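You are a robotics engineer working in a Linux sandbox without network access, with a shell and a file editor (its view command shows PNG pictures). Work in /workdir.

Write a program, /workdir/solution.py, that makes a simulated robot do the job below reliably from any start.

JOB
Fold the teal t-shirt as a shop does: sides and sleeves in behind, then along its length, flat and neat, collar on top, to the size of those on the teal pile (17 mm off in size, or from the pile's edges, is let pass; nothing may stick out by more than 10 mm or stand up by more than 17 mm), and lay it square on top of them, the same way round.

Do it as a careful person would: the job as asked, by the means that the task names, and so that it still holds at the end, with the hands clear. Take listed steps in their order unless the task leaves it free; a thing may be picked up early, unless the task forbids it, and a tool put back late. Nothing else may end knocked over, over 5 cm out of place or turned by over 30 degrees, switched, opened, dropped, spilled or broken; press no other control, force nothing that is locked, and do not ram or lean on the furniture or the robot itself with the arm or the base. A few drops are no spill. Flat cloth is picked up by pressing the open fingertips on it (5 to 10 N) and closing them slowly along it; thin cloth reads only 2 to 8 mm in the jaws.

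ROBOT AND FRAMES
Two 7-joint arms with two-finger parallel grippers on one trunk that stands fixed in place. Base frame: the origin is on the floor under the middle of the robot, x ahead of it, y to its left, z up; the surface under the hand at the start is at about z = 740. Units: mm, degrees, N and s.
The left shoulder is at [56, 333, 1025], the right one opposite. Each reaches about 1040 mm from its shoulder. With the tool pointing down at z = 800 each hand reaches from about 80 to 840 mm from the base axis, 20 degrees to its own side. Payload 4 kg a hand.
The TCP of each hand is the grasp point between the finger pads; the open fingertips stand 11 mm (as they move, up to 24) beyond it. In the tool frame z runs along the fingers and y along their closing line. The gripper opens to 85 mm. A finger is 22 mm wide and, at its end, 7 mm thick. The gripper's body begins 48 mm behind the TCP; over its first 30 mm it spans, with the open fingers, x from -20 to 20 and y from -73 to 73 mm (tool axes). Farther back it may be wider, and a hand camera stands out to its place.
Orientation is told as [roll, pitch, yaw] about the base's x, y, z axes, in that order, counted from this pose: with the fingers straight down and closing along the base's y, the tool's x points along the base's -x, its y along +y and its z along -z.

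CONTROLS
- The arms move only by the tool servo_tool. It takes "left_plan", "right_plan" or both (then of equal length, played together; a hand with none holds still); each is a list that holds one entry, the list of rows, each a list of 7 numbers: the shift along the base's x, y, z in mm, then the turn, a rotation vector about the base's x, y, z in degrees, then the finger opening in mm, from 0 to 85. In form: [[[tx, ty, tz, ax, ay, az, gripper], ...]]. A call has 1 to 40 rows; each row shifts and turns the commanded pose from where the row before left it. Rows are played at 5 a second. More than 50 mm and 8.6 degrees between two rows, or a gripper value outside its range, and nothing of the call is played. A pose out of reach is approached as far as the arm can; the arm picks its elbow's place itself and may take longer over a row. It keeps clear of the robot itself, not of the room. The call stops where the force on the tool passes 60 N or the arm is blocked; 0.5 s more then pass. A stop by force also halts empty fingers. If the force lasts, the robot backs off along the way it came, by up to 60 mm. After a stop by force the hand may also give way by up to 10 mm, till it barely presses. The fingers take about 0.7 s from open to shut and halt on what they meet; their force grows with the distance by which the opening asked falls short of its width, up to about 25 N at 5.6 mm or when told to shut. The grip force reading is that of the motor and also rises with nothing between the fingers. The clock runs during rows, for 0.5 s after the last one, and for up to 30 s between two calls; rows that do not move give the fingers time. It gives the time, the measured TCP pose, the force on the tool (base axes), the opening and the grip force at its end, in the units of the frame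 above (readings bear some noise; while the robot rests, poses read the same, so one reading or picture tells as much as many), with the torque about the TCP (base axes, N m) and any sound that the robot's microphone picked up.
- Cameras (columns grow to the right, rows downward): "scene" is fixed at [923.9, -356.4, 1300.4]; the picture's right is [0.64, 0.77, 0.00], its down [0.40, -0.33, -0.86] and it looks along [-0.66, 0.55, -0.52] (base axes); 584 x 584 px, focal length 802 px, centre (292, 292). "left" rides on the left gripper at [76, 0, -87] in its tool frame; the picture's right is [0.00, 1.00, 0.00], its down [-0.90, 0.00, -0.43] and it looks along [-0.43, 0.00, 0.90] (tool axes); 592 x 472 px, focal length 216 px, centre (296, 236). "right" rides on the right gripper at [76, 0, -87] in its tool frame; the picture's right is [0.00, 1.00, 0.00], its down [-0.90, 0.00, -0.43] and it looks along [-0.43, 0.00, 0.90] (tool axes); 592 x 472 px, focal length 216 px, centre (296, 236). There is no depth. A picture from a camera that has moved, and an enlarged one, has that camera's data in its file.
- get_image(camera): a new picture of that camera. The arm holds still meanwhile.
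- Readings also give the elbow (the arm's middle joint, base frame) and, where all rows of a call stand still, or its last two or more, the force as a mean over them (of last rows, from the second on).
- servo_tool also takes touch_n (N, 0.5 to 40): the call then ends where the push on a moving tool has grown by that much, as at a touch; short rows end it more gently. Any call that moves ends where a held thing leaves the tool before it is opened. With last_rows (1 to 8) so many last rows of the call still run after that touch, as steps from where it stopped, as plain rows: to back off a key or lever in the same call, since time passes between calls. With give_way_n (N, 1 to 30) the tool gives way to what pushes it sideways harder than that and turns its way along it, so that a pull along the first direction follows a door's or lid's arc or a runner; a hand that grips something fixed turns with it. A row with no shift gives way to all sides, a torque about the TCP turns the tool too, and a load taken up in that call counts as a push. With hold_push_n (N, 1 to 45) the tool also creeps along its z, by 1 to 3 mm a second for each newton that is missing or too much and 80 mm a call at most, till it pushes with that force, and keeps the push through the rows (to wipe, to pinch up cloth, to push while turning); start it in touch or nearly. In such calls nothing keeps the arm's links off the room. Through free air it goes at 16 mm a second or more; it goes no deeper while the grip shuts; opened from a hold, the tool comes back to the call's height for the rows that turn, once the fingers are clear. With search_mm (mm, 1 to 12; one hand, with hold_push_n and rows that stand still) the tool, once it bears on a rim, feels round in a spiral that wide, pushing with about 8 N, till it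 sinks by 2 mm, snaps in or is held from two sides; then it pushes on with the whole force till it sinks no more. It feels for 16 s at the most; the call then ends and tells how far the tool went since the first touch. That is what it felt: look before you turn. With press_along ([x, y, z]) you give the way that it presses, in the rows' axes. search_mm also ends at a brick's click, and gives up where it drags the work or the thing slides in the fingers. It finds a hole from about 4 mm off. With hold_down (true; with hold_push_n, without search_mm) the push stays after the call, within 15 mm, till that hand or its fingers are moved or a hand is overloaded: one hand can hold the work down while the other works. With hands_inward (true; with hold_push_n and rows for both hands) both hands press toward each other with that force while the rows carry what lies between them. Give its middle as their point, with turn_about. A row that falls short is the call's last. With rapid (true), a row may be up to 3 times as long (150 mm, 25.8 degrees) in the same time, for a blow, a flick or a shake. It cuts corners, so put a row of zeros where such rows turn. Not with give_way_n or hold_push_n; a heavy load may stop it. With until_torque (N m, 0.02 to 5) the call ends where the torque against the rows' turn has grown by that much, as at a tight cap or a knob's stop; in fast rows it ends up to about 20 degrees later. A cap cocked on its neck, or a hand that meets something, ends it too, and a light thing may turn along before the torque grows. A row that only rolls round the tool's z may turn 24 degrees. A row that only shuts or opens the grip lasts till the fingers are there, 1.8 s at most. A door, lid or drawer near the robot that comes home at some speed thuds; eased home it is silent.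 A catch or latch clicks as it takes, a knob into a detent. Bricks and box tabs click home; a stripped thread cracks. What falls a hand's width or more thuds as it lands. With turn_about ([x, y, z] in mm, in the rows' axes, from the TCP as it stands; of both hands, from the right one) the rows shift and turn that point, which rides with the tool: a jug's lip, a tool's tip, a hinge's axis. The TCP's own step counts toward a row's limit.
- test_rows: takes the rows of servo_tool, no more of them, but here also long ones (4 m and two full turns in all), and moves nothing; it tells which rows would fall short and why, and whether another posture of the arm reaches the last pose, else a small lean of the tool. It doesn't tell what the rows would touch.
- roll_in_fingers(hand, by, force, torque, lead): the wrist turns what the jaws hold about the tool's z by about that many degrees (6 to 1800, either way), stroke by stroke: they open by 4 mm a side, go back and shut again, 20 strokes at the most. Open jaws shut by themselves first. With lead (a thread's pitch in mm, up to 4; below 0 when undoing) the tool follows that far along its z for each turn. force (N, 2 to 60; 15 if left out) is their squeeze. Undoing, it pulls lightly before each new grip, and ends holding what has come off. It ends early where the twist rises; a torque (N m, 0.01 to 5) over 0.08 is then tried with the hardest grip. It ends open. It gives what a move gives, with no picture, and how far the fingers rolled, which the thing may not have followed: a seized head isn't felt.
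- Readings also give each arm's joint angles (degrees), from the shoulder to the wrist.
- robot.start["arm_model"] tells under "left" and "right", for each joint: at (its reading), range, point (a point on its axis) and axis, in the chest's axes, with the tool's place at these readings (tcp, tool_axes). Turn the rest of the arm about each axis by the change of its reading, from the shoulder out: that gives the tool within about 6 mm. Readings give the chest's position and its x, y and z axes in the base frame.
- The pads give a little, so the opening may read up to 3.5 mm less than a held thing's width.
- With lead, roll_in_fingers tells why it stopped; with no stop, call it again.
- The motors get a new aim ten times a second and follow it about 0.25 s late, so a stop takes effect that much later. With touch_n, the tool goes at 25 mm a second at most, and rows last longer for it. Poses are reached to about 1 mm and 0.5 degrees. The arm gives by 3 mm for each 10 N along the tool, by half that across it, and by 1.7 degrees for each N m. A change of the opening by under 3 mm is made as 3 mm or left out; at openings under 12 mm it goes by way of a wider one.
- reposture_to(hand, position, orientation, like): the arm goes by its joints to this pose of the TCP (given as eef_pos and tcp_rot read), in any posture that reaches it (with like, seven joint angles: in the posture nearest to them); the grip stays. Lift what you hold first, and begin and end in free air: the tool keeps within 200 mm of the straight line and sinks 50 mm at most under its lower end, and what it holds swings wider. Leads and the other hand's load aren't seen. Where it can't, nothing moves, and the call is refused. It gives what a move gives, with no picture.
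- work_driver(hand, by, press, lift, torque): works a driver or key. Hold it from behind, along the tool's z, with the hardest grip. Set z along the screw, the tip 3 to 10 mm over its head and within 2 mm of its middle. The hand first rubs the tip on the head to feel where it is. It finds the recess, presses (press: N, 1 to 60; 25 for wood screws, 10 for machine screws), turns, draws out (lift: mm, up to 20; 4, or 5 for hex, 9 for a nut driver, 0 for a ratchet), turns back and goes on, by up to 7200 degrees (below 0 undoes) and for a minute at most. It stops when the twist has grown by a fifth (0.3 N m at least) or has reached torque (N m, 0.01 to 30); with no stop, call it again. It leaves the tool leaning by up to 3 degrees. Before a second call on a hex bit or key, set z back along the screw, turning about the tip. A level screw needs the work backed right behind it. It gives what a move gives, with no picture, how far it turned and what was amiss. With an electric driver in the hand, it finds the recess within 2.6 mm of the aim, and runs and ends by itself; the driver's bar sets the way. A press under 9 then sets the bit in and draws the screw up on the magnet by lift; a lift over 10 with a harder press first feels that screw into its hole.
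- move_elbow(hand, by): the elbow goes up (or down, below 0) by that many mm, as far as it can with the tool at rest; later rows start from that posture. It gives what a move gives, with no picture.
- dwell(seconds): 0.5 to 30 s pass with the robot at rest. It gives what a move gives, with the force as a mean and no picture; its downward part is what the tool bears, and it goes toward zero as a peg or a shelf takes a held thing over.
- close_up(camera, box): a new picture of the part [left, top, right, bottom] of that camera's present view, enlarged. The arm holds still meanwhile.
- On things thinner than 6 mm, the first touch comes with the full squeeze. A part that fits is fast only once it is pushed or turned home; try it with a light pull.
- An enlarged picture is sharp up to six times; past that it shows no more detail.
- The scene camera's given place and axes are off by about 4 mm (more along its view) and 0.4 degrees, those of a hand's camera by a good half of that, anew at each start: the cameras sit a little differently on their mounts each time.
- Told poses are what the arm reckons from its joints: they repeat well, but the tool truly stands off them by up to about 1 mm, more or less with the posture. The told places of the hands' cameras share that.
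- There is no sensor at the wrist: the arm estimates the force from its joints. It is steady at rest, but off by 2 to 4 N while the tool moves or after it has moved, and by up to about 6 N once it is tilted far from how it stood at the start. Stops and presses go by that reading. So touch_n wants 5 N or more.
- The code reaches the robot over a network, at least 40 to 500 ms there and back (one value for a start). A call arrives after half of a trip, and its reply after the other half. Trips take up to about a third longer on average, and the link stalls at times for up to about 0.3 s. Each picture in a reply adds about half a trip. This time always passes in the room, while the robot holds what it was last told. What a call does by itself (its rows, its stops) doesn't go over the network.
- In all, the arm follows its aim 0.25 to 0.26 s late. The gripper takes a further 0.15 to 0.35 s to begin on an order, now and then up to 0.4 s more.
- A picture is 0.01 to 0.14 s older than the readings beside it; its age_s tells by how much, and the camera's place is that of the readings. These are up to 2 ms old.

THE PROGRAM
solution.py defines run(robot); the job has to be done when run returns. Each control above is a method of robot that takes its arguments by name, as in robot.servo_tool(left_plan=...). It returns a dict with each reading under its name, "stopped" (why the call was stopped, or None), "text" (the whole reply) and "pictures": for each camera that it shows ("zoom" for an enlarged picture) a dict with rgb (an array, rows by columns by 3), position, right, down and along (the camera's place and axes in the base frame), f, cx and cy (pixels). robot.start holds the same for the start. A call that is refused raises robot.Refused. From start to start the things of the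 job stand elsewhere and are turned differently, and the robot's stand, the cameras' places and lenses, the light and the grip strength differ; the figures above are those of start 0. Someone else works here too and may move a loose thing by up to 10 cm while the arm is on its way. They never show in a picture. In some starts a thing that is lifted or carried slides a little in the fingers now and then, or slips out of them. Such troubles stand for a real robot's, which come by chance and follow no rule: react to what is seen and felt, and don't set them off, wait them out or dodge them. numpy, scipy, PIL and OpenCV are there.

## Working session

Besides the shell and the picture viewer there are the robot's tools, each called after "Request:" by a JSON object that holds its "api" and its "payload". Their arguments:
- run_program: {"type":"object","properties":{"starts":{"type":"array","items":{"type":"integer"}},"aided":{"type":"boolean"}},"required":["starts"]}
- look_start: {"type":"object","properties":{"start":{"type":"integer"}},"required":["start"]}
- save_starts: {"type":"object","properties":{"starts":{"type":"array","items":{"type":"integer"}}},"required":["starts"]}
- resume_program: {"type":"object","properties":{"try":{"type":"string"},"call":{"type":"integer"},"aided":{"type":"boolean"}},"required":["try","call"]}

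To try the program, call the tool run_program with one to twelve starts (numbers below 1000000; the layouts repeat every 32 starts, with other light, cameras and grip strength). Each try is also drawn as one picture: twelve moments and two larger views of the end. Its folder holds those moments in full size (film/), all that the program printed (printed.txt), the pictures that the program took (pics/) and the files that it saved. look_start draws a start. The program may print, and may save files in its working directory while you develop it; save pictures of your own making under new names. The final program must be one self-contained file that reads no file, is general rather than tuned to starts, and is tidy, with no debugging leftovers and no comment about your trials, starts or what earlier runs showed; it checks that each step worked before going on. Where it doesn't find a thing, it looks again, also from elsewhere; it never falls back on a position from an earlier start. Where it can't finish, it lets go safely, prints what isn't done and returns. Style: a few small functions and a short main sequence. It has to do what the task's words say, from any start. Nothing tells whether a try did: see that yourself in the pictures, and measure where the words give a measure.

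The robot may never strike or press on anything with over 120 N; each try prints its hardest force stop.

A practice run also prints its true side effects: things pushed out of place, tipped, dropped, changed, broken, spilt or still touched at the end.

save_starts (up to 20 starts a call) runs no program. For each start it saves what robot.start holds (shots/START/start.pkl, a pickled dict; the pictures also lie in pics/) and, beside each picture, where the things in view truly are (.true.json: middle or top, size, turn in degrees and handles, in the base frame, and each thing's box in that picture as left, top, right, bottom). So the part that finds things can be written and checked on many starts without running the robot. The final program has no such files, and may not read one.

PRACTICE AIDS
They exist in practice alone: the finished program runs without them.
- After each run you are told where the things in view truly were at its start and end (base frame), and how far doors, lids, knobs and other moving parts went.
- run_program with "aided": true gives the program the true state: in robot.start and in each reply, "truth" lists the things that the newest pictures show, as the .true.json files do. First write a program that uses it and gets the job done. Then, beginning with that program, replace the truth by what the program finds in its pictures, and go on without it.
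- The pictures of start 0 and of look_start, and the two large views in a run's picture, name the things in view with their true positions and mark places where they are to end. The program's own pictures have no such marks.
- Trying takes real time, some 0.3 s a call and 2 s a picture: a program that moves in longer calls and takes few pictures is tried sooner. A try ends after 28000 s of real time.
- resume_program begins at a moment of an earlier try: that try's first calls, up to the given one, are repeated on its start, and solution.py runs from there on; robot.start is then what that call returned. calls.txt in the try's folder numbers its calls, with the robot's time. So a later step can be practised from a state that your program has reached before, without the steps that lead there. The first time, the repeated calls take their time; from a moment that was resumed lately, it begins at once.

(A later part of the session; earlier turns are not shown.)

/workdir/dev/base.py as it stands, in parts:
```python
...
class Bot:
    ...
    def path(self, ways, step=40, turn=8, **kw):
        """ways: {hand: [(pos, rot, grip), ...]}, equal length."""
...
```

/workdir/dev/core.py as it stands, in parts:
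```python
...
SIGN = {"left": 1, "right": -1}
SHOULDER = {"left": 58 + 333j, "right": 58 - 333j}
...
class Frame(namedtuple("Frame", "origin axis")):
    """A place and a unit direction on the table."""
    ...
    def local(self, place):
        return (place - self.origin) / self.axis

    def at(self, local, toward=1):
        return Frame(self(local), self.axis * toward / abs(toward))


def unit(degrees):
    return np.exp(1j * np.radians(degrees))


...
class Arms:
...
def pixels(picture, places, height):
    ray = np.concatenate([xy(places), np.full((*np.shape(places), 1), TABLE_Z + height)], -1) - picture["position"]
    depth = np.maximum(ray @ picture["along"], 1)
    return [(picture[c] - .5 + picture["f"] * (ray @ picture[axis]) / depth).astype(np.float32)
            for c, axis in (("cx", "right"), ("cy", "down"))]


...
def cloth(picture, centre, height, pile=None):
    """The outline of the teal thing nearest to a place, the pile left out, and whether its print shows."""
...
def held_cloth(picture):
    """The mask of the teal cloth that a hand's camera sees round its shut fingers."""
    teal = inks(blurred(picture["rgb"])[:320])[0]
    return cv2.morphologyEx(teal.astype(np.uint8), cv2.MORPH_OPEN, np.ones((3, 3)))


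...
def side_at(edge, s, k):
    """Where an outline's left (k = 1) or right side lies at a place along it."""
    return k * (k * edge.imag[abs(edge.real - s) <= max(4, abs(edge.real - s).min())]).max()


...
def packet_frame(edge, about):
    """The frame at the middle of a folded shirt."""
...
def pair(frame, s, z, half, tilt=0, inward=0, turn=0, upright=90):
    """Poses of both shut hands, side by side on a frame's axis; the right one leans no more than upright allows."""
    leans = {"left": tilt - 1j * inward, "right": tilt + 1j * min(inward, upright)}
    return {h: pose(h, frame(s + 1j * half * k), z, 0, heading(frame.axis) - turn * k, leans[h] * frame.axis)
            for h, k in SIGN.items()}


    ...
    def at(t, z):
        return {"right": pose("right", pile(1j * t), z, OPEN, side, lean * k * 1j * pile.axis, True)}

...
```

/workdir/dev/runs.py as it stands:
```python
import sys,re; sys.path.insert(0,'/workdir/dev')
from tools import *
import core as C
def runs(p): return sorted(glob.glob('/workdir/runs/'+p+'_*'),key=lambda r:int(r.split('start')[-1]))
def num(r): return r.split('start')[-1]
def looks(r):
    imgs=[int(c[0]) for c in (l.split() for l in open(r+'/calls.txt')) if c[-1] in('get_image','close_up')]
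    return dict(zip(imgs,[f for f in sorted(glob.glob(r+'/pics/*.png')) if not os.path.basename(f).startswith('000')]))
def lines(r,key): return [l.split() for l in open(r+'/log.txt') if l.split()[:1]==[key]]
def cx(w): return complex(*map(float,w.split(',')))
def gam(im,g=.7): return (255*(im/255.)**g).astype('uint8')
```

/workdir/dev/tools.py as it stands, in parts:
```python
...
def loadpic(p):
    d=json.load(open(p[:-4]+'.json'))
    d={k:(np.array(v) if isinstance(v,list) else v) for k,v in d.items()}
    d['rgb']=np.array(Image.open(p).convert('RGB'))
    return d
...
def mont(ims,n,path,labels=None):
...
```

View /tmp/o.jpg

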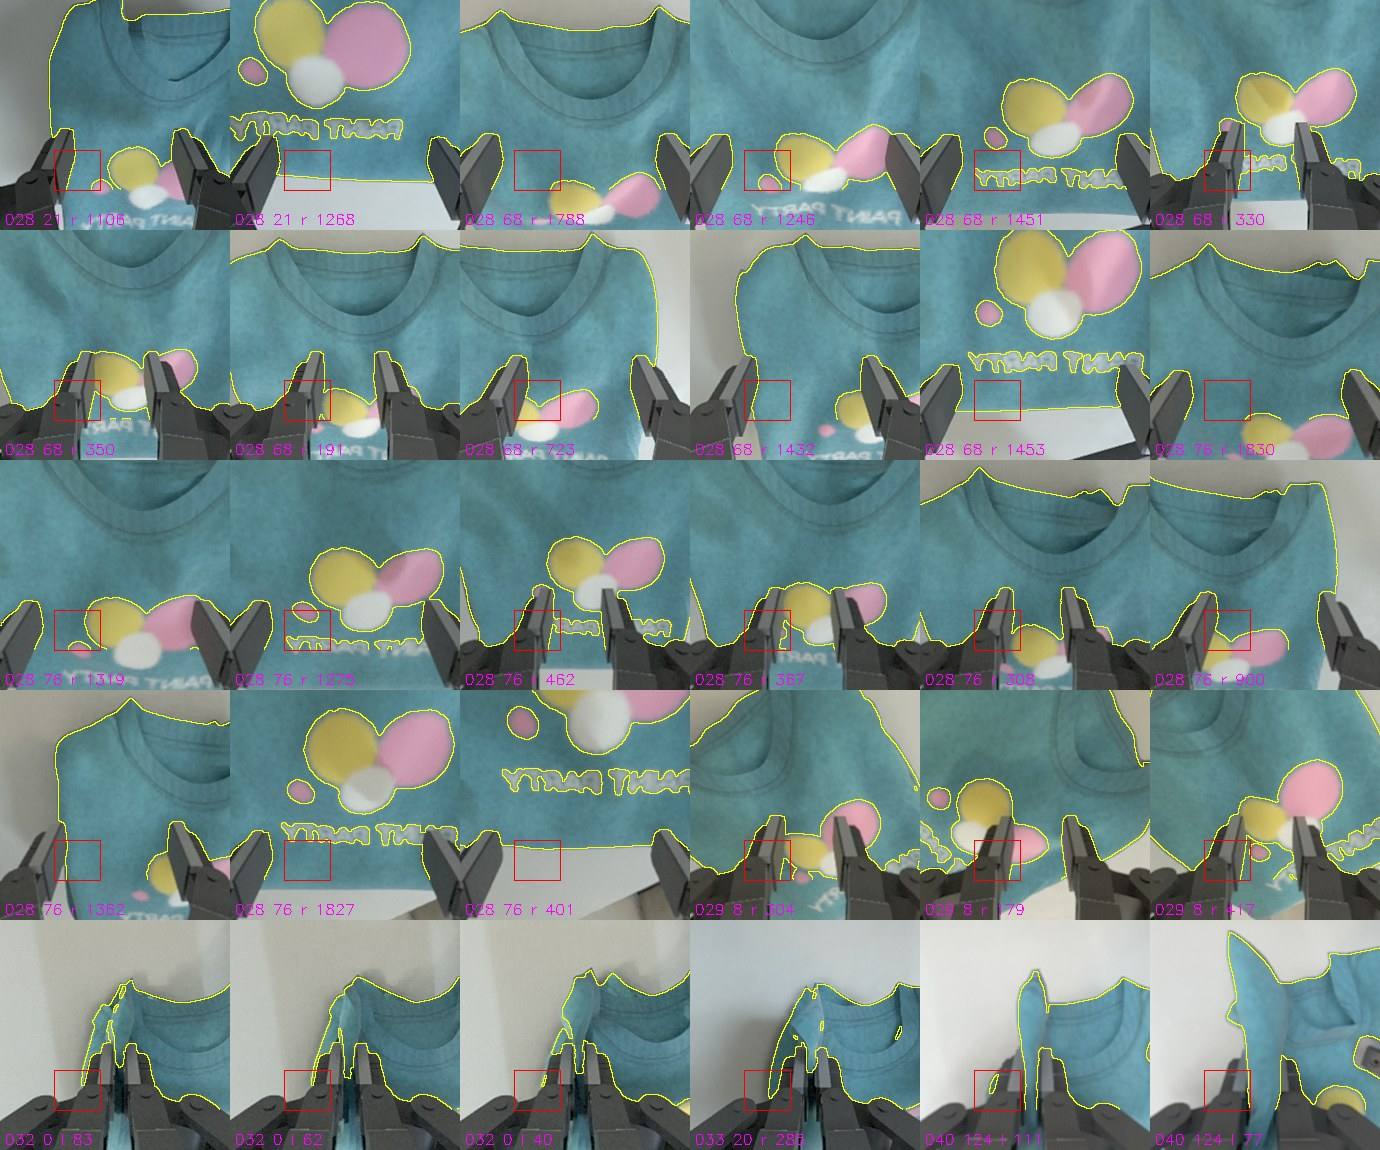

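```bash
cd /workdir/dev; for r in 032_start0 033_start20; do echo $r; tail -22 ../runs/$r/log.txt | cut -c1-230; cat ../runs/$r/printed.txt | tail -3 | cut -c1-200; done; grep -n "layer_left_behind" -A4 core_03[1-3].py | grep -E "return|def" | grep -v "held, s"; grep -l "layer" ../runs/0[2-3]*/log.txt ../runs/0[2-3]*/printed.txt | head -20
```

```text
032_start0
82[222|2278] L 817,153,8,-4,t25 F-2,-2,2 g6.0/9 j1,68,-15 R 812,38,7,-4,t28 F-0,2,2 g8.0/24 j24,71,-2 
83[223|2307] L 793,154,79,-4,t30 F-2,-2,-1 g6.0/10 j-4,60,-21 R 783,38,76,-5,t29 F-1,2,-3 g7.6/23 j19,62,-8 
84[225|2330] L 793,154,79,-4,t30 F-1,-3,2 g6.0/10 j-4,60,-21 R 782,38,77,-4,t30 F-2,2,0 g7.6/23 j19,62,-9 STOP stopped in row 5 (right hand): the force on the tool changed by as muc
NOTE behind left
86[226|2355] L 820,152,16,-4,t30 F-4,-2,4 g6.0/9 j-3,69,-20 R 811,38,14,-4,t30 F-1,1,3 g7.6/23 j19,71,-8 
87[230|2389] L 821,177,124,-4,t30 F-0,1,2 g40.5/0 j-4,61,-20 R 808,13,121,-4,t30 F-3,0,0 g40.5/0 j17,62,-8 
88[234|2395] L 684,113,331,-4,t15 F1,1,0 g85.3/0 j19,42,-6 R 499,-333,290,0,t9 F-2,1,1 g85.3/0 j-4,13,-5 
  FIND 89 left 743,108 h-4 z14 face True s -82..132 t -112..89 [[825, 93, 750], [834, 51, 751], [763, 102, 773], [757, 116, 758], [861, 84, 743]] 785.0
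NOTE P 213x 187 196 186
90[238|2400] L 817,164,41,-5,t26 F-1,0,3 g77.1/0 j1,65,-15 R 805,16,41,-5,t26 F-1,1,1 g77.1/0 j21,68,-5 
91[240|2421] L 815,164,2,-4,t25 F-0,1,4 g77.1/0 j1,68,-15 R 805,14,-2,-5,t25 F-4,-3,9 g79.2/4 j22,72,-4 
92[242|2444] L 816,166,0,-4,t25 F-2,2,8 g78.4/2 j1,68,-15 R 805,14,-3,-5,t25 F-2,-3,9 g79.7/4 j22,72,-4 
93[246|2500] L 819,145,2,-5,t26 F-3,-1,8 g4.8/25 j2,68,-15 R 811,39,4,-5,t27 F-0,6,11 g8.8/24 j22,72,-5 
94[246|2517] L 817,144,7,-5,t26 F-2,-3,1 g4.8/25 j2,68,-15 R 809,37,6,-5,t26 F0,8,1 g8.4/24 j23,72,-4 
95[248|2545] L 792,145,79,-4,t30 F-2,-5,1 g4.8/25 j-3,60,-20 R 782,38,76,-5,t30 F-1,5,-1 g8.0/24 j19,62,-9 
96[249|2583] L 791,144,79,-5,t30 F-1,-3,0 g4.8/25 j-3,60,-20 R 780,38,79,-4,t30 F-0,4,0 g8.0/24 j19,61,-10 STOP stopped in row 5 (left hand): the force on the tool changed by as much
NOTE behind left
98[251|2618] L 818,142,14,-4,t29 F-2,-2,2 g4.8/25 j-2,68,-19 R 809,38,16,-5,t30 F-1,3,2 g8.0/23 j19,70,-9 
99[255|2661] L 820,169,123,-4,t29 F-1,0,1 g40.0/0 j-3,61,-19 R 806,12,122,-5,t29 F-2,-0,0 g40.5/0 j17,62,-9 
NOTE TROUBLE the fingers do not hold all layers
> set_down 99
100[257|2664] L 809,182,233,-4,t29 F-2,2,2 g30.0/0 j-3,56,-18 R 793,1,232,-5,t29 F-2,-3,-0 g30.4/0 j17,56,-8 
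Not done: the fingers do not hold all layers
033_start20
80[240|1992] L 840,130,2,-9,t29 F-3,-4,11 g8.4/41 j3,71,-12 R 823,41,2,-9,t29 F2,3,9 g5.7/25 j28,72,10 
81[242|2042] L 837,132,4,-9,t28 F-1,-4,1 g8.0/40 j4,70,-12 R 821,38,3,-9,t29 F3,4,2 g4.9/40 j28,72,10 
82[243|2079] L 809,136,75,-10,t29 F-2,-4,-2 g8.0/39 j-0,64,-16 R 793,42,76,-9,t29 F3,4,-2 g4.9/41 j25,63,5 
83[245|2117] L 808,134,75,-10,t30 F-3,-3,-0 g8.0/39 j-0,65,-16 R 790,43,78,-9,t30 F3,3,-0 g4.6/41 j25,62,4 STOP stopped in row 5 (left hand): the force on the tool changed by as much
NOTE behind left
85[248|2168] L 834,131,16,-9,t30 F-3,-2,-0 g8.0/39 j1,73,-15 R 819,41,16,-9,t30 F2,1,1 g4.6/41 j24,71,4 
86[252|2223] L 838,156,123,-9,t29 F-1,-0,-1 g40.7/0 j0,67,-14 R 814,15,123,-9,t30 F1,-1,-2 g39.5/0 j22,61,5 
87[256|2227] L 705,94,330,-8,t18 F-1,0,-1 g84.7/0 j21,43,-1 R 499,-332,290,-0,t9 F1,0,-1 g85.1/0 j6,13,8 
  FIND 88 left 764,85 h-8 z14 face True s -72..134 t -80..124 [[866, 117, 750], [854, 122, 747], [795, 123, 780], [782, 126, 771], [890, 81, 742]] 794.0
NOTE P 206x 186 196 186
89[261|2236] L 826,166,39,-9,t25 F-2,0,-1 g84.7/0 j2,68,-12 R 804,28,38,-9,t28 F1,-2,-2 g85.1/0 j27,67,6 
90[264|2267] L 830,170,-4,-9,t25 F-2,3,8 g86.3/4 j2,72,-12 R 805,27,-2,-9,t28 F-1,-4,8 g85.9/2 j27,71,6 
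91[268|2339] L 833,145,5,-9,t26 F-2,-1,10 g9.1/40 j3,71,-12 R 815,45,0,-9,t29 F2,-2,7 g4.6/24 j28,72,6 
92[269|2365] L 829,146,8,-9,t26 F0,-1,2 g9.1/39 j3,70,-12 R 812,44,5,-9,t28 F4,0,-0 g4.2/41 j28,71,7 
93[271|2402] L 801,153,76,-9,t29 F-2,-3,-2 g8.7/39 j-2,63,-16 R 785,50,78,-9,t30 F1,2,-1 g4.2/40 j24,62,0 
94[273|2445] L 800,152,75,-10,t29 F-3,-2,-1 g8.7/38 j-2,63,-17 R 783,47,79,-9,t30 F1,2,0 g4.2/41 j24,61,-0 STOP stopped in row 5 (right hand): the force on the tool changed by as muc
NOTE behind left
96[275|2497] L 826,150,16,-9,t30 F-2,-2,-1 g8.7/38 j-1,71,-16 R 811,46,15,-9,t30 F1,1,1 g4.2/41 j23,70,-0 
97[278|2538] L 829,174,123,-9,t30 F-1,0,-2 g39.9/0 j-2,65,-15 R 806,23,122,-9,t29 F2,-1,0 g39.9/0 j22,61,0 
NOTE TROUBLE the fingers do not hold all layers
> set_down 97
98[282|2542] L 820,188,233,-9,t30 F-1,2,-1 g30.0/0 j-2,61,-15 R 793,12,232,-9,t30 F2,-2,1 g30.0/0 j21,55,1 
Not done: the fingers do not hold all layers
core_031.py:320:def layer_left_behind(picture, hand):
core_031.py-323-    return teal[262:, 240:276].sum() > 70
core_031.py-759-            return held, at, s - top.real.min()
core_032.py:319:def layer_left_behind(picture, hand):
core_032.py-322-    return teal[262:, 240:276].sum() > 70
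core_032.py-799-            return held, at, s - top.real.min()
core_033.py:319:def layer_left_behind(picture, hand):
core_033.py-322-    return teal[262:, 240:276].sum() > 70
core_033.py-812-            return held, at, s - top.real.min()
../runs/022_start2/log.txt
../runs/023_start0/log.txt
../runs/023_start13/log.txt
../runs/023_start15/log.txt
../runs/023_start19/log.txt
../runs/023_start2/log.txt
../runs/023_start25/log.txt
../runs/023_start26/log.txt
../runs/023_start28/log.txt
../runs/023_start4/log.txt
../runs/023_start7/log.txt
../runs/023_start9/log.txt
../runs/025_start0/log.txt
../runs/025_start13/log.txt
../runs/025_start15/log.txt
../runs/025_start2/log.txt
../runs/025_start22/log.txt
../runs/025_start25/log.txt
../runs/025_start26/log.txt
../runs/025_start4/log.txt
```

```bash
cd /workdir/dev; grep -c "NOTE behind" ../runs/0[23]*/log.txt | grep -v ":0"; grep -h "layer" ../runs/025_start0/log.txt ../runs/023_start2/log.txt | head -5 | cut -c1-200; cat > lc2.py <<'E'
from runs import *
out=[];lab=[];tot=0
for t in sys.argv[1:]:
  for r in runs(t):
    for f in sorted(glob.glob(r+'/pics/*t.png')):
        if '/000_' in f: continue
        j=json.load(open(f[:-4]+'.json'))
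        if j['position'][2]<1000 and abs(j['along'][1])>.15:
            p=loadpic(f); h='left' if 'left' in f else 'right'
            if (p['rgb'][330:,250:262].mean()>90): continue
            if abs(p['right'][2])<.2: continue
            tot+=1
            m=C.held_cloth(p)[:, ::C.SIGN[h]]; n=m[280:, 230:276].sum(); n2=m[262:, 240:276].sum(); n3=m[200:, 200:262].sum()
            if n2>40 or n>0 or n3>0:
                im=gam(p['rgb'],.6)[:, ::C.SIGN[h]].copy(); cv2.rectangle(im,(230,280),(276,320),(255,0,0),1)
                out.append(np.ascontiguousarray(im[130:360,176:406])); lab.append(f'{t} {num(r)} {h[0]}{os.path.basename(f)[:3]} {n} {n2} {n3}')
print(tot,len(out))
mont(out[:30],6,'/tmp/o.jpg',lab[:30])
E
python3 lc2.py 021 022 023 024 025 026 027 028 029 030 031 032 033 034 035 036 040
```

```text
../runs/027_start42/log.txt:2
../runs/027_start58/log.txt:1
../runs/032_start0/log.txt:3
../runs/033_start20/log.txt:3
all layers 55,61 55,-60
all layers 53,69 53,-71
306 81
```

View /tmp/o.jpg

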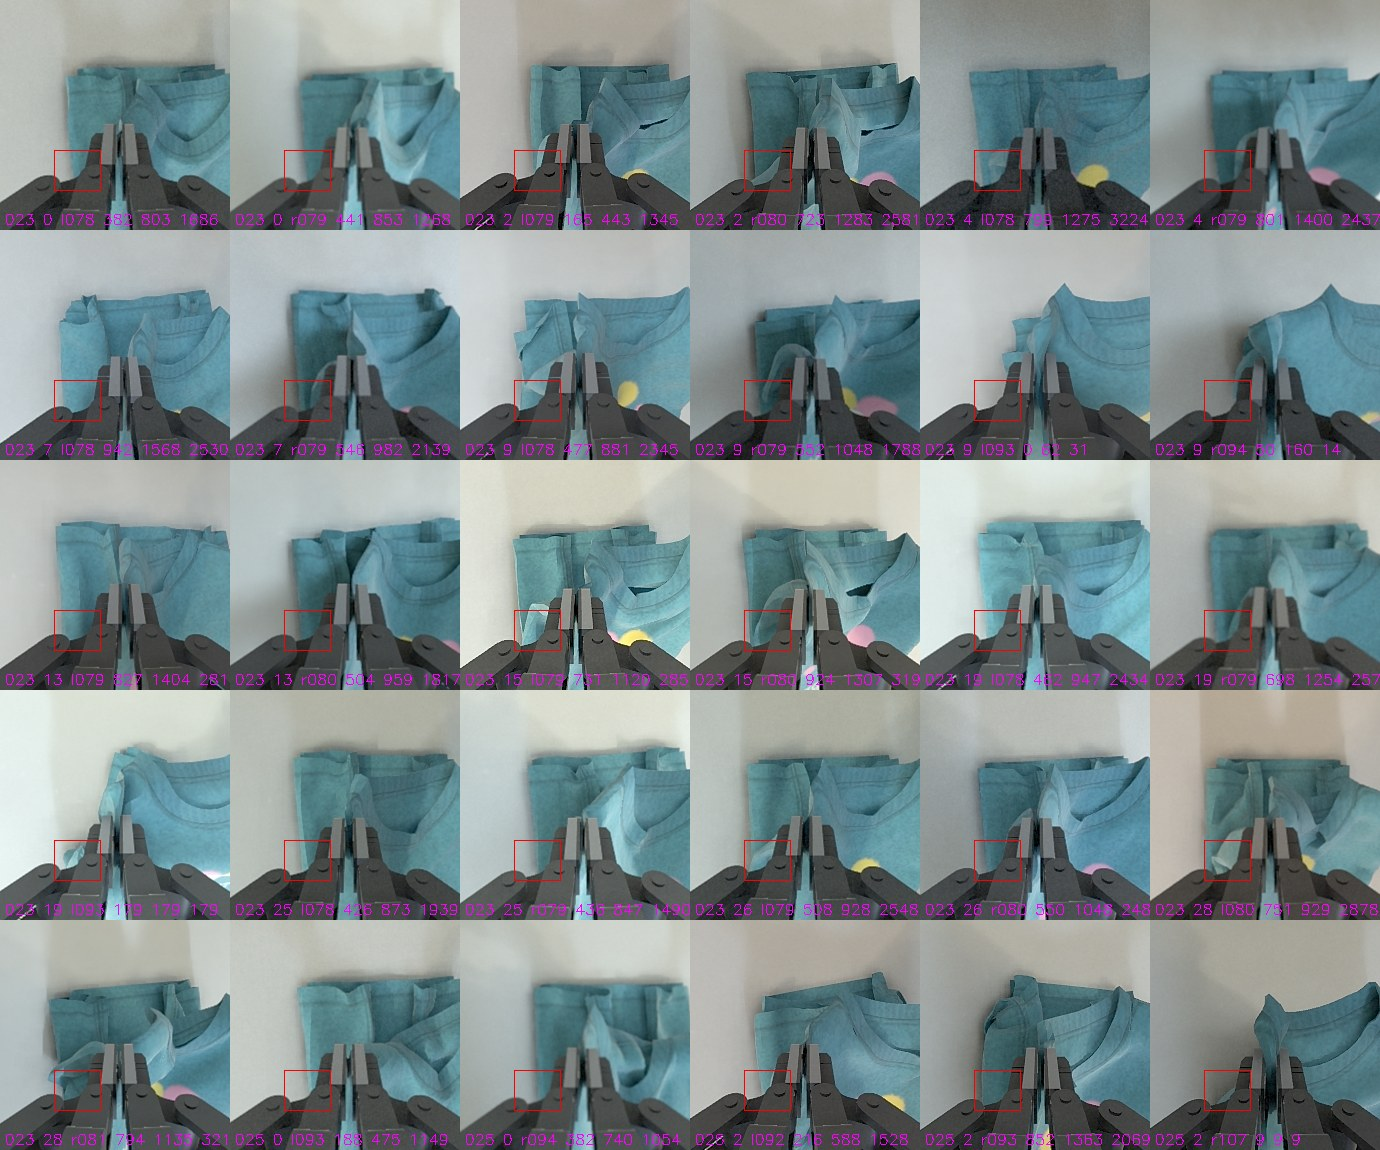

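```bash
cd /workdir/dev; sed -i 's/if n2>40 or n>0 or n3>0:/if (n2>40 or n>0 or n3>0) and n3<1100 and p["rgb"][372:,280:312].size and not (t in ("028","029") and int(os.path.basename(f)[:3])>120):/' lc2.py; python3 lc2.py 025 026 027 028 029 030 031 032 033 034 035 036 040
```

```text
262 37
```

View /tmp/o.jpg

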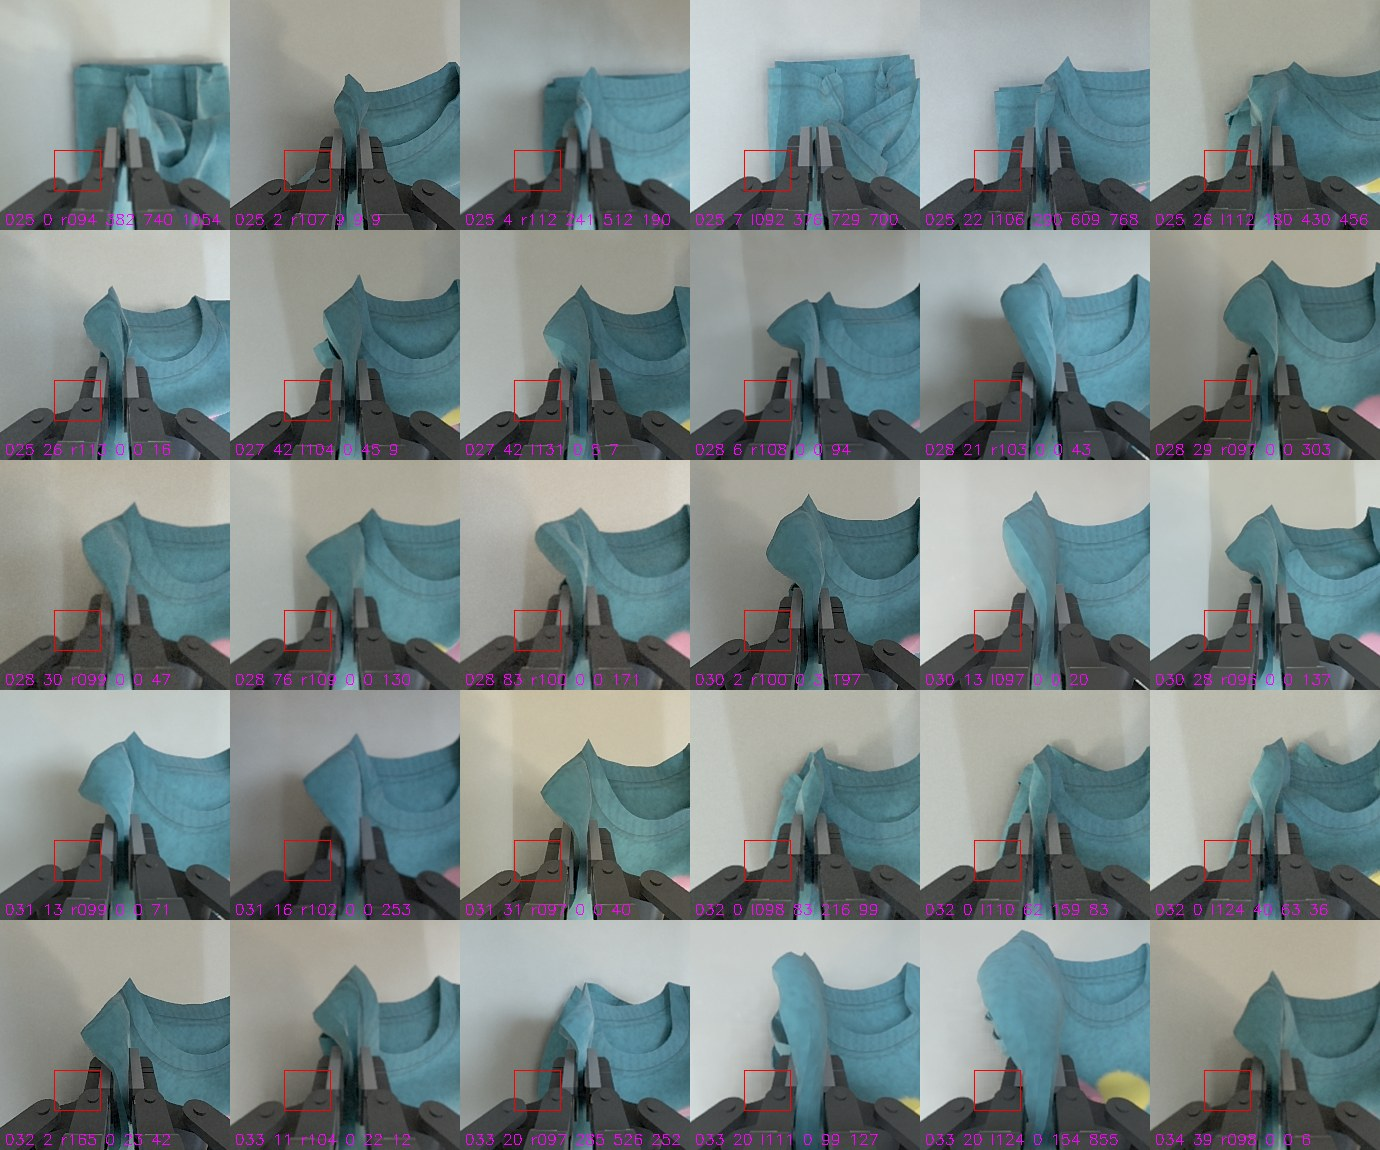

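```bash
cd /workdir/dev; cat > lc3.py <<'E'
from runs import *
tot=0
for t in sys.argv[1:]:
  for r in runs(t):
    for f in sorted(glob.glob(r+'/pics/*t.png')):
        if '/000_' in f or (t in ("028","029") and int(os.path.basename(f)[:3])>120): continue
        j=json.load(open(f[:-4]+'.json'))
        if j['position'][2]<1000 and abs(j['right'][2])>.2:
            p=loadpic(f); h='left' if 'left' in f else 'right'; tot+=1
            m=C.held_cloth(p)[266:296, ::C.SIGN[h]][:, 225:282]
            n=(m[:, :-1]>m[:, 1:]).any(1).sum()
            if n>0: print(f'{t}/{num(r)}{h[0]}{os.path.basename(f)[:3]}:{n}',end=' ')
print(tot)
E
python3 lc3.py 023 025 026 027 028 029 030 031 032 033 034 035 036 040; python3 sw2.py 035 036 | cut -d' ' -f1,2,7- | cut -c1-110; python3 - <<'E'
from runs import *
out=[];lab=[]
for r,(x,y,a),n in (('040_start125',(650,-250,-101),0),('040_start127',(642,-273,-117),0),('040_start132',(464,-221,-67),0)):
    for f in sorted(glob.glob('../runs/'+r+'/pics/*right.png'))[2:]:
        p=loadpic(f)
        if abs(complex(*p['position'][:2])-complex(x,y))<40 and p['position'][2]>1150: break
    fr=C.Frame(complex(x,y),C.unit(a+90)); q=fr.local(C.cloth(p,fr.origin,52)[0]); print(r,f[-13:],q.real.min().round(),q.real.max().round(),q.imag.min().round(),q.imag.max().round())
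    k=np.linspace(140,-140,420); im=gam(cv2.remap(p['rgb'],*C.pixels(p,fr(k[:,None]+1j*k),52),cv2.INTER_CUBIC),.75); cv2.rectangle(im,(68,38),(352,382),(255,0,0),1); out.append(im); lab.append(r)
mont(out,3,'/tmp/o.jpg',lab)
E
```

```text
023/0l078:30 023/0r079:30 023/2l079:30 023/2r080:30 023/4l078:30 023/4r079:30 023/7l078:30 023/7r079:30 023/9l078:30 023/9r079:30 023/9l093:4 023/9r094:28 023/13l079:30 023/13r080:30 023/15l079:30 023/15r080:30 023/19l078:30 023/19r079:30 023/19l093:10 023/25l078:30 023/25r079:29 023/26l079:30 023/26r080:30 023/28l080:30 023/28r081:30 025/0l093:30 025/0r094:30 025/2l092:30 025/2r093:30 025/4l097:30 025/4r098:29 025/4l111:2 025/4r112:30 025/7l092:30 025/7r093:30 025/9l093:30 025/9r094:30 025/13l108:30 025/13r109:30 025/15l098:30 025/15r099:30 025/22l091:30 025/22r092:30 025/22l106:30 025/22r107:30 025/25l093:30 025/25r094:29 025/26l097:30 025/26r098:30 025/26l112:30 027/42l104:4 027/42l118:1 027/42l131:1 032/0l098:30 032/0l110:30 032/0l124:11 032/15r107:1 033/20r097:30 033/20l111:12 040/124l101:12 306
035 100 sway +12.5 | 85/88 85/95 89/99 | mid -1.5 -4.6 -5.4 | max 89/100 s -114..112
035 101 sway +3.0 | 83/95 89/93 93/92 | mid -5.6 -1.9 +0.8 | max 94/95 s -101..115
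035 102 sway +10.0 | 88/96 89/95 91/96 | mid -4.1 -3.1 -2.6 | max 93/96 s -107..110
035 103 sway +2.0 | 85/90 90/91 88/91 | mid -2.4 -0.4 -1.7 | max 92/93 s -107..112
035 104 sway -3.0 | 92/91 99/91 103/88 | mid +0.6 +4.2 +7.2 | max 103/92 s -109..113
035 105 sway -5.0 | 98/88 99/95 93/94 | mid +4.9 +2.2 -0.2 | max 101/95 s -116..113
035 106 sway -10.0 | 89/95 95/97 93/90 | mid -3.4 -1.1 +1.5 | max 95/99 s -105..115
035 107 sway -11.0 | 87/90 93/88 98/86 | mid -1.1 +2.6 +6.0 | max 98/90 s -105..119
035 108 sway -9.5 | 105/86 107/94 105/94 | mid +9.9 +6.3 +5.6 | max 108/96 s -102..116
035 109 sway +12.0 | 92/99 95/106 94/100 | mid -3.8 -5.6 -3.2 | max 97/106 s -108..118
035 110 sway +7.0 | 83/96 88/93 89/92 | mid -6.6 -2.5 -1.7 | max 93/96 s -107..109
035 111 sway +6.5 | 95/96 98/97 101/93 | mid -0.6 +0.2 +3.9 | max 103/98 s -112..114
036 112 sway -7.0 | 97/87 100/90 94/87 | mid +5.0 +5.3 +3.3 | max 103/91 s -107..110
036 113 sway +2.5 | 90/89 88/91 88/99 | mid +0.3 -1.5 -5.1 | max 91/99 s -105..112
036 114 sway -11.5 | 95/88 98/93 97/91 | mid +3.4 +2.5 +3.2 | max 104/94 s -98..119
036 115 sway +12.5 | 84/86 85/92 88/95 | mid -0.7 -3.5 -3.4 | max 89/96 s -106..115
036 116 sway +15.0 | 88/80 93/83 89/87 | mid +3.9 +4.9 +1.3 | max 95/87 s -99..111
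036 117 sway +10.0 | 89/89 90/90 91/89 | mid +0.0 -0.2 +1.3 | max 92/92 s -112..109
036 118 sway +12.5 | 89/78 89/85 87/91 | mid +6.0 +2.0 -2.0 | max 90/92 s -112..113
036 119 sway -3.0 | 94/84 94/83 98/88 | mid +5.4 +5.4 +4.7 | max 98/88 s -107..115
036 120 sway -7.0 | 84/85 89/87 88/85 | mid -0.8 +1.2 +1.7 | max 91/87 s -109..118
036 121 sway +0.5 | 84/92 90/95 92/95 | mid -4.5 -2.3 -1.1 | max 95/97 s -102..115
036 122 sway +9.0 | 92/80 93/88 89/91 | mid +6.2 +2.7 -0.9 | max 94/92 s -108..115
036 123 sway +17.5 | 97/86 93/95 87/91 | mid +5.8 -0.8 -2.1 | max 97/95 s -108..114
[-0.05 
[-0.18 
[-0.25 
040_start125 008_right.png -112.0 107.0 -90.0 93.0
040_start127 009_right.png -111.0 106.0 -88.0 92.0
040_start132 008_right.png -109.0 109.0 -87.0 96.0
```

View /tmp/o.jpg

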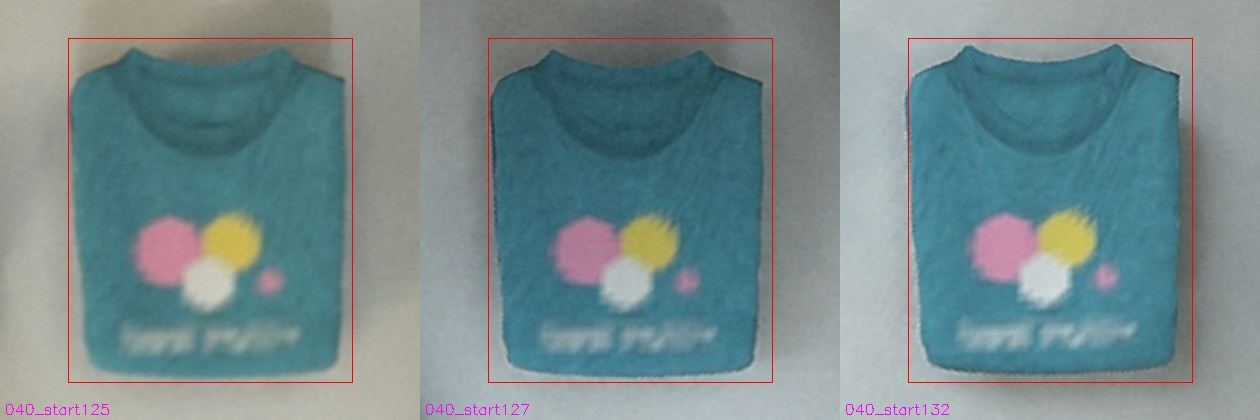

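```bash
cd /workdir/dev; cat > poke.py <<'E'
from runs import *
R=[]
for t in sys.argv[1:]:
  for r in runs(t):
    fs=[f for f in sorted(glob.glob(r+'/pics/*.png')) if '/000_' not in f]
    J=[json.load(open(f[:-4]+'.json')) for f in fs]
    held=[i for i in range(len(fs)) if 'left' in fs[i] and J[i]['position'][2]<1000 and abs(J[i]['right'][2])>.2]
    if not held: continue
    k=[i for i in range(held[0]) if 'left' in fs[i] and J[i]['position'][2]>1100][-1]
    w=loadpic(fs[k]); cw=complex(*w['position'][:2]); ax=complex(*w['right'][:2])*1j; ax/=abs(ax)
    try: e,face=C.cloth(w,cw,14)
    except Exception: continue
    e=e[abs(e-cw)<200]; pk=C.packet_frame(e,C.Frame(cw,ax)); q=pk.local(e)
    S=np.arange(-90,71,4); pr=[]
    for kk in (1,-1):
        y=np.array([kk*C.side_at(q,s,kk) for s in S]); pr.append((y.max()-np.median(y),S[y.argmax()],kk))
    g=np.linspace(140,-140,200); im=gam(cv2.remap(w['rgb'],*C.pixels(w,pk(g[:,None]+1j*g),14),cv2.INTER_CUBIC),.75)
    R.append((max(pr),t,num(r),np.ptp(q.imag),im))
R.sort(key=lambda r:-r[0][0])
print(len(R),[f'{r[1]}/{r[2]}:{r[0][0]:.0f}@{r[0][1]}{"L" if r[0][2]>0 else "R"} W{r[3]:.0f}' for r in R[:24]])
mont([r[4] for r in R[:21]],7,'/tmp/o.jpg',[f'{r[1]}/{r[2]} {r[0][0]:.0f}' for r in R[:21]])
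E
python3 poke.py 032 033 034 035 036 040
```

```text
67 ['040/128:17@-34L W207', '033/0:8@34L W200', '034/19:8@70R W184', '034/34:7@38L W192', '036/119:6@70R W187', '035/108:6@70R W210', '040/132:6@66R W189', '033/26:6@-22L W208', '040/135:6@34L W183', '035/101:5@70L W186', '032/5:5@66R W189', '035/100:5@70L W181', '034/52:5@30L W181', '040/124:5@26L W177', '036/113:4@50L W184', '035/111:4@30L W191', '034/32:4@38L W191', '034/77:4@66R W192', '040/127:4@22L W189', '032/2:4@2R W186', '035/107:4@34L W185', '033/1:4@70L W184', '040/125:4@70R W181', '032/18:4@70L W191']
```

View /tmp/o.jpg

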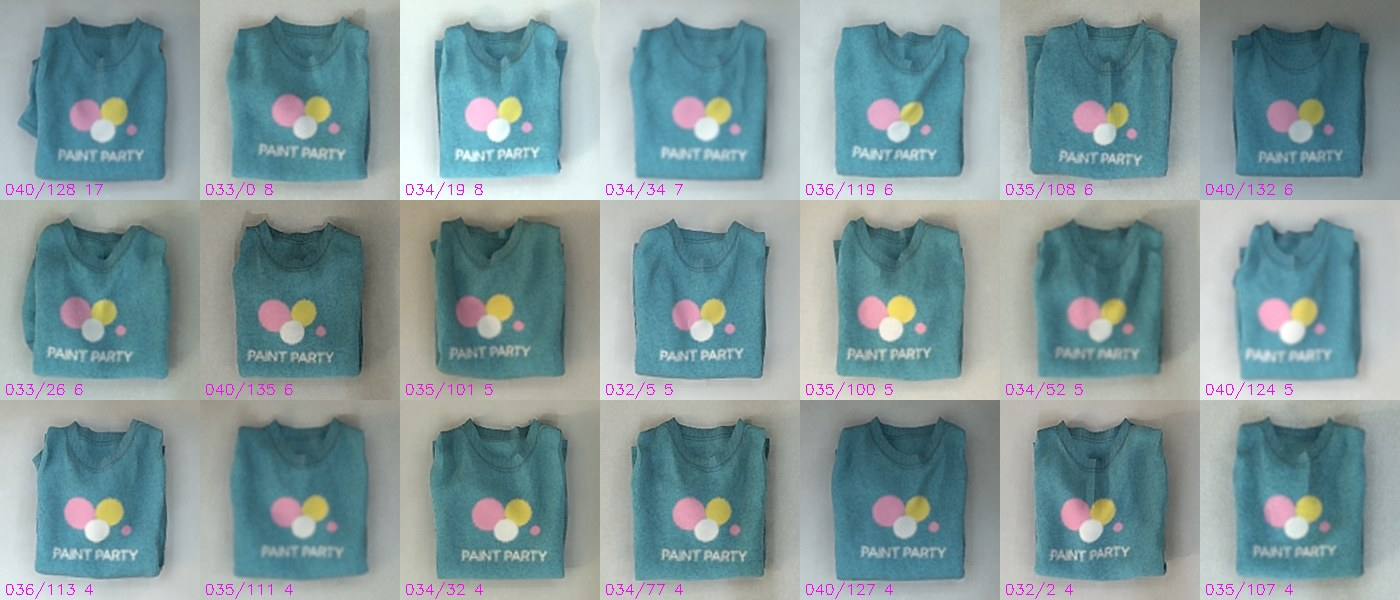

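```bash
cd /workdir/dev; python3 sw2.py 035 036 040 > /tmp/sw.txt; grep -n "goal, near" core_035.py core_036.py core_040.py; python3 - <<'E'
import re,numpy as np
P={'035':(1.5,.43,0),'036':(1.5,.3,-1),'040':(3,.3,-.5)}
X=[];Y=[];N=[]
for l in open('/tmp/sw.txt'):
    w=l.split()
    if w[0] not in P or w[1] in ('114','130','128'): continue
    c,g,r=P[w[0]]; e0,e1=float(w[4]),float(w[5]); sway=float(w[7]); i=w.index('mid'); m=np.array(w[i+1:i+4],float)
    y=m+c+g*sway-np.radians(r)*(np.array([-85,-20,55])+5)
    X.append((e0,e1)); Y.append(y); N.append(w[0]+'/'+w[1])
X=np.array(X);Y=np.array(Y)
for name,A in (('sway',np.c_[np.ones(len(X)),X.mean(1)]),('both',np.c_[np.ones(len(X)),X-X.mean(0)])):
    B=np.linalg.lstsq(A,Y,rcond=None)[0]; R=Y-A@B; print(name,B.round(2).tolist(),R.std(0).round(1))
    if name=='sway': print([f'{n}:{r[0]:.0f},{r[1]:.0f},{r[2]:.0f}' for n,r in zip(N,R)])
E
```

```text
core_035.py:838:    goal, near = pile.at(-5 - 1j * (1.5 + .43 * sway)), at - hang
core_036.py:838:    goal, near = pile.at(-5 - 1j * (1.5 + .3 * sway), unit(-1)), at - hang
core_040.py:859:    goal, near = pile.at(-5 - 1j * (3 + .3 * sway), unit(-.5)), at - hang
sway [[0.35, 1.38, 2.12], [0.46, 0.29, 0.21]] [4.3 2.9 2.8]
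['035/100:-1,-3,-3', '035/101:-5,-1,1', '035/102:-3,-2,-1', '035/103:-1,-0,-2', '035/104:2,4,6', '035/105:6,2,-2', '035/106:-2,-2,-1', '035/107:0,1,3', '035/108:11,5,3', '035/109:-3,-4,-1', '035/110:-6,-1,-1', '035/111:0,1,5', '036/112:6,5,3', '036/113:-0,-2,-4', '036/115:-3,-4,-2', '036/116:1,5,3', '036/117:-2,-0,3', '036/118:4,2,-0', '036/119:6,5,5', '036/120:0,1,1', '036/121:-5,-2,-1', '036/122:5,3,0', '036/123:3,-1,-0', '040/125:1,2,1', '040/126:-5,-3,-4', '040/127:-1,1,1', '040/129:-5,-1,0', '040/132:2,-1,0', '040/133:6,0,-4', '040/134:-9,-5,-6', '040/135:-3,-4,-3']
both [[1.32, 2.0, 2.56], [0.16, 0.1, 0.08], [0.29, 0.19, 0.12]] [4.3 2.8 2.8]
```

```bash
cd /workdir/dev; python3 - <<'E'
import re,numpy as np,pickle,core as C
L={l[0]:l for l in pickle.load(open('layouts.pkl','rb'))}
P={'035':(1.5,.43,0),'036':(1.5,.3,-1),'040':(3,.3,-.5)}
X=[];Y=[];N=[]
for l in open('/tmp/sw.txt'):
    w=l.split()
    if w[0] not in P or w[1] in ('130',): continue
    c,g,r=P[w[0]]; e0,e1=float(w[4]),float(w[5]); sway=float(w[7]); i=w.index('mid'); m=np.array(w[i+1:i+4],float)
    y=m+c+g*sway-np.radians(r)*(np.array([-85,-20,55])+5)
    la=L[int(w[1])%32]; pile=C.Frame(complex(*la[2]),C.unit(la[3]))
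    by = next(t for t in range(0, 1000, 10) if t > 180 or abs(pile(60 + 1j * (60 + t)) - C.SHOULDER["left"]) < C.REACH)
    if by>=20: pile=pile.at(1j*by)
    lean=[]
    for s,z,tilt in ((-110,62+160,0),(60,62+18,20)):
        p=C.pair(pile,s,z,58,tilt,22,0,10); d=[complex(*p[h][4:6])/pile.axis for h in C.HANDS]; lean+=[(d[0]+d[1]).imag,(d[0]-d[1]).real]
    X.append((sway,la[3],*lean,e0-e1-180)); Y.append(y); N.append(w[0]+'/'+w[1])
X=np.array(X);Y=np.array(Y); names=['sway','head','in0','tilt0','in1','tilt1','span']
print(X.mean(0).round(1),X.std(0).round(1))
for cols in ([0],[0,1],[0,2],[0,3],[0,4],[0,5],[0,6],[0,1,2],[0,1,4],[0,1,5],[0,1,6]):
    A=np.c_[np.ones(len(X)),X[:,cols]]; B=np.linalg.lstsq(A,Y,rcond=None)[0]; h=np.diag(A@np.linalg.pinv(A)); R=(Y-A@B)/(1-h)[:,None]
    print([names[c] for c in cols],B.round(2).tolist(),'LOO',np.sqrt((R**2).mean(0)).round(1))
E
```

```text
[  2.3  -0.5 -16.7   2.3 -17.    4.7  -1.4] [ 9.9 19.3  8.7  4.6  8.   6.8 10.7]
['sway'] [[0.35, 1.46, 2.2], [0.37, 0.28, 0.19]] LOO [5. 3. 3.]
['sway', 'head'] [[0.37, 1.47, 2.2], [0.39, 0.29, 0.19], [0.13, 0.05, 0.01]] LOO [4.4 2.9 3. ]
['sway', 'in0'] [[-2.5, 0.5, 2.15], [0.39, 0.29, 0.19], [-0.17, -0.06, -0.0]] LOO [5.1 3.1 3.1]
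['sway', 'tilt0'] [[1.18, 1.82, 2.43], [0.37, 0.29, 0.19], [-0.38, -0.16, -0.1]] LOO [4.8 3.  3.1]
['sway', 'in1'] [[-2.08, 0.64, 2.33], [0.38, 0.29, 0.19], [-0.14, -0.05, 0.01]] LOO [5.2 3.1 3.1]
['sway', 'tilt1'] [[1.49, 1.91, 2.55], [0.37, 0.28, 0.19], [-0.25, -0.1, -0.08]] LOO [4.8 3.  3. ]
['sway', 'span'] [[0.18, 1.42, 2.18], [0.36, 0.28, 0.19], [-0.12, -0.03, -0.01]] LOO [5.1 3.  3. ]
['sway', 'head', 'in0'] [[-0.99, 1.06, 2.32], [0.39, 0.29, 0.19], [0.12, 0.04, 0.01], [-0.08, -0.02, 0.01]] LOO [4.6 3.1 3.2]
['sway', 'head', 'in1'] [[-0.83, 1.11, 2.47], [0.39, 0.29, 0.19], [0.12, 0.05, 0.01], [-0.07, -0.02, 0.02]] LOO [4.6 3.1 3.2]
['sway', 'head', 'tilt1'] [[0.83, 1.67, 2.55], [0.39, 0.29, 0.19], [0.11, 0.04, 0.0], [-0.1, -0.04, -0.08]] LOO [4.4 3.  3.1]
['sway', 'head', 'span'] [[0.23, 1.44, 2.19], [0.38, 0.29, 0.19], [0.13, 0.05, 0.01], [-0.1, -0.02, -0.01]] LOO [4.3 3.  3.1]
```

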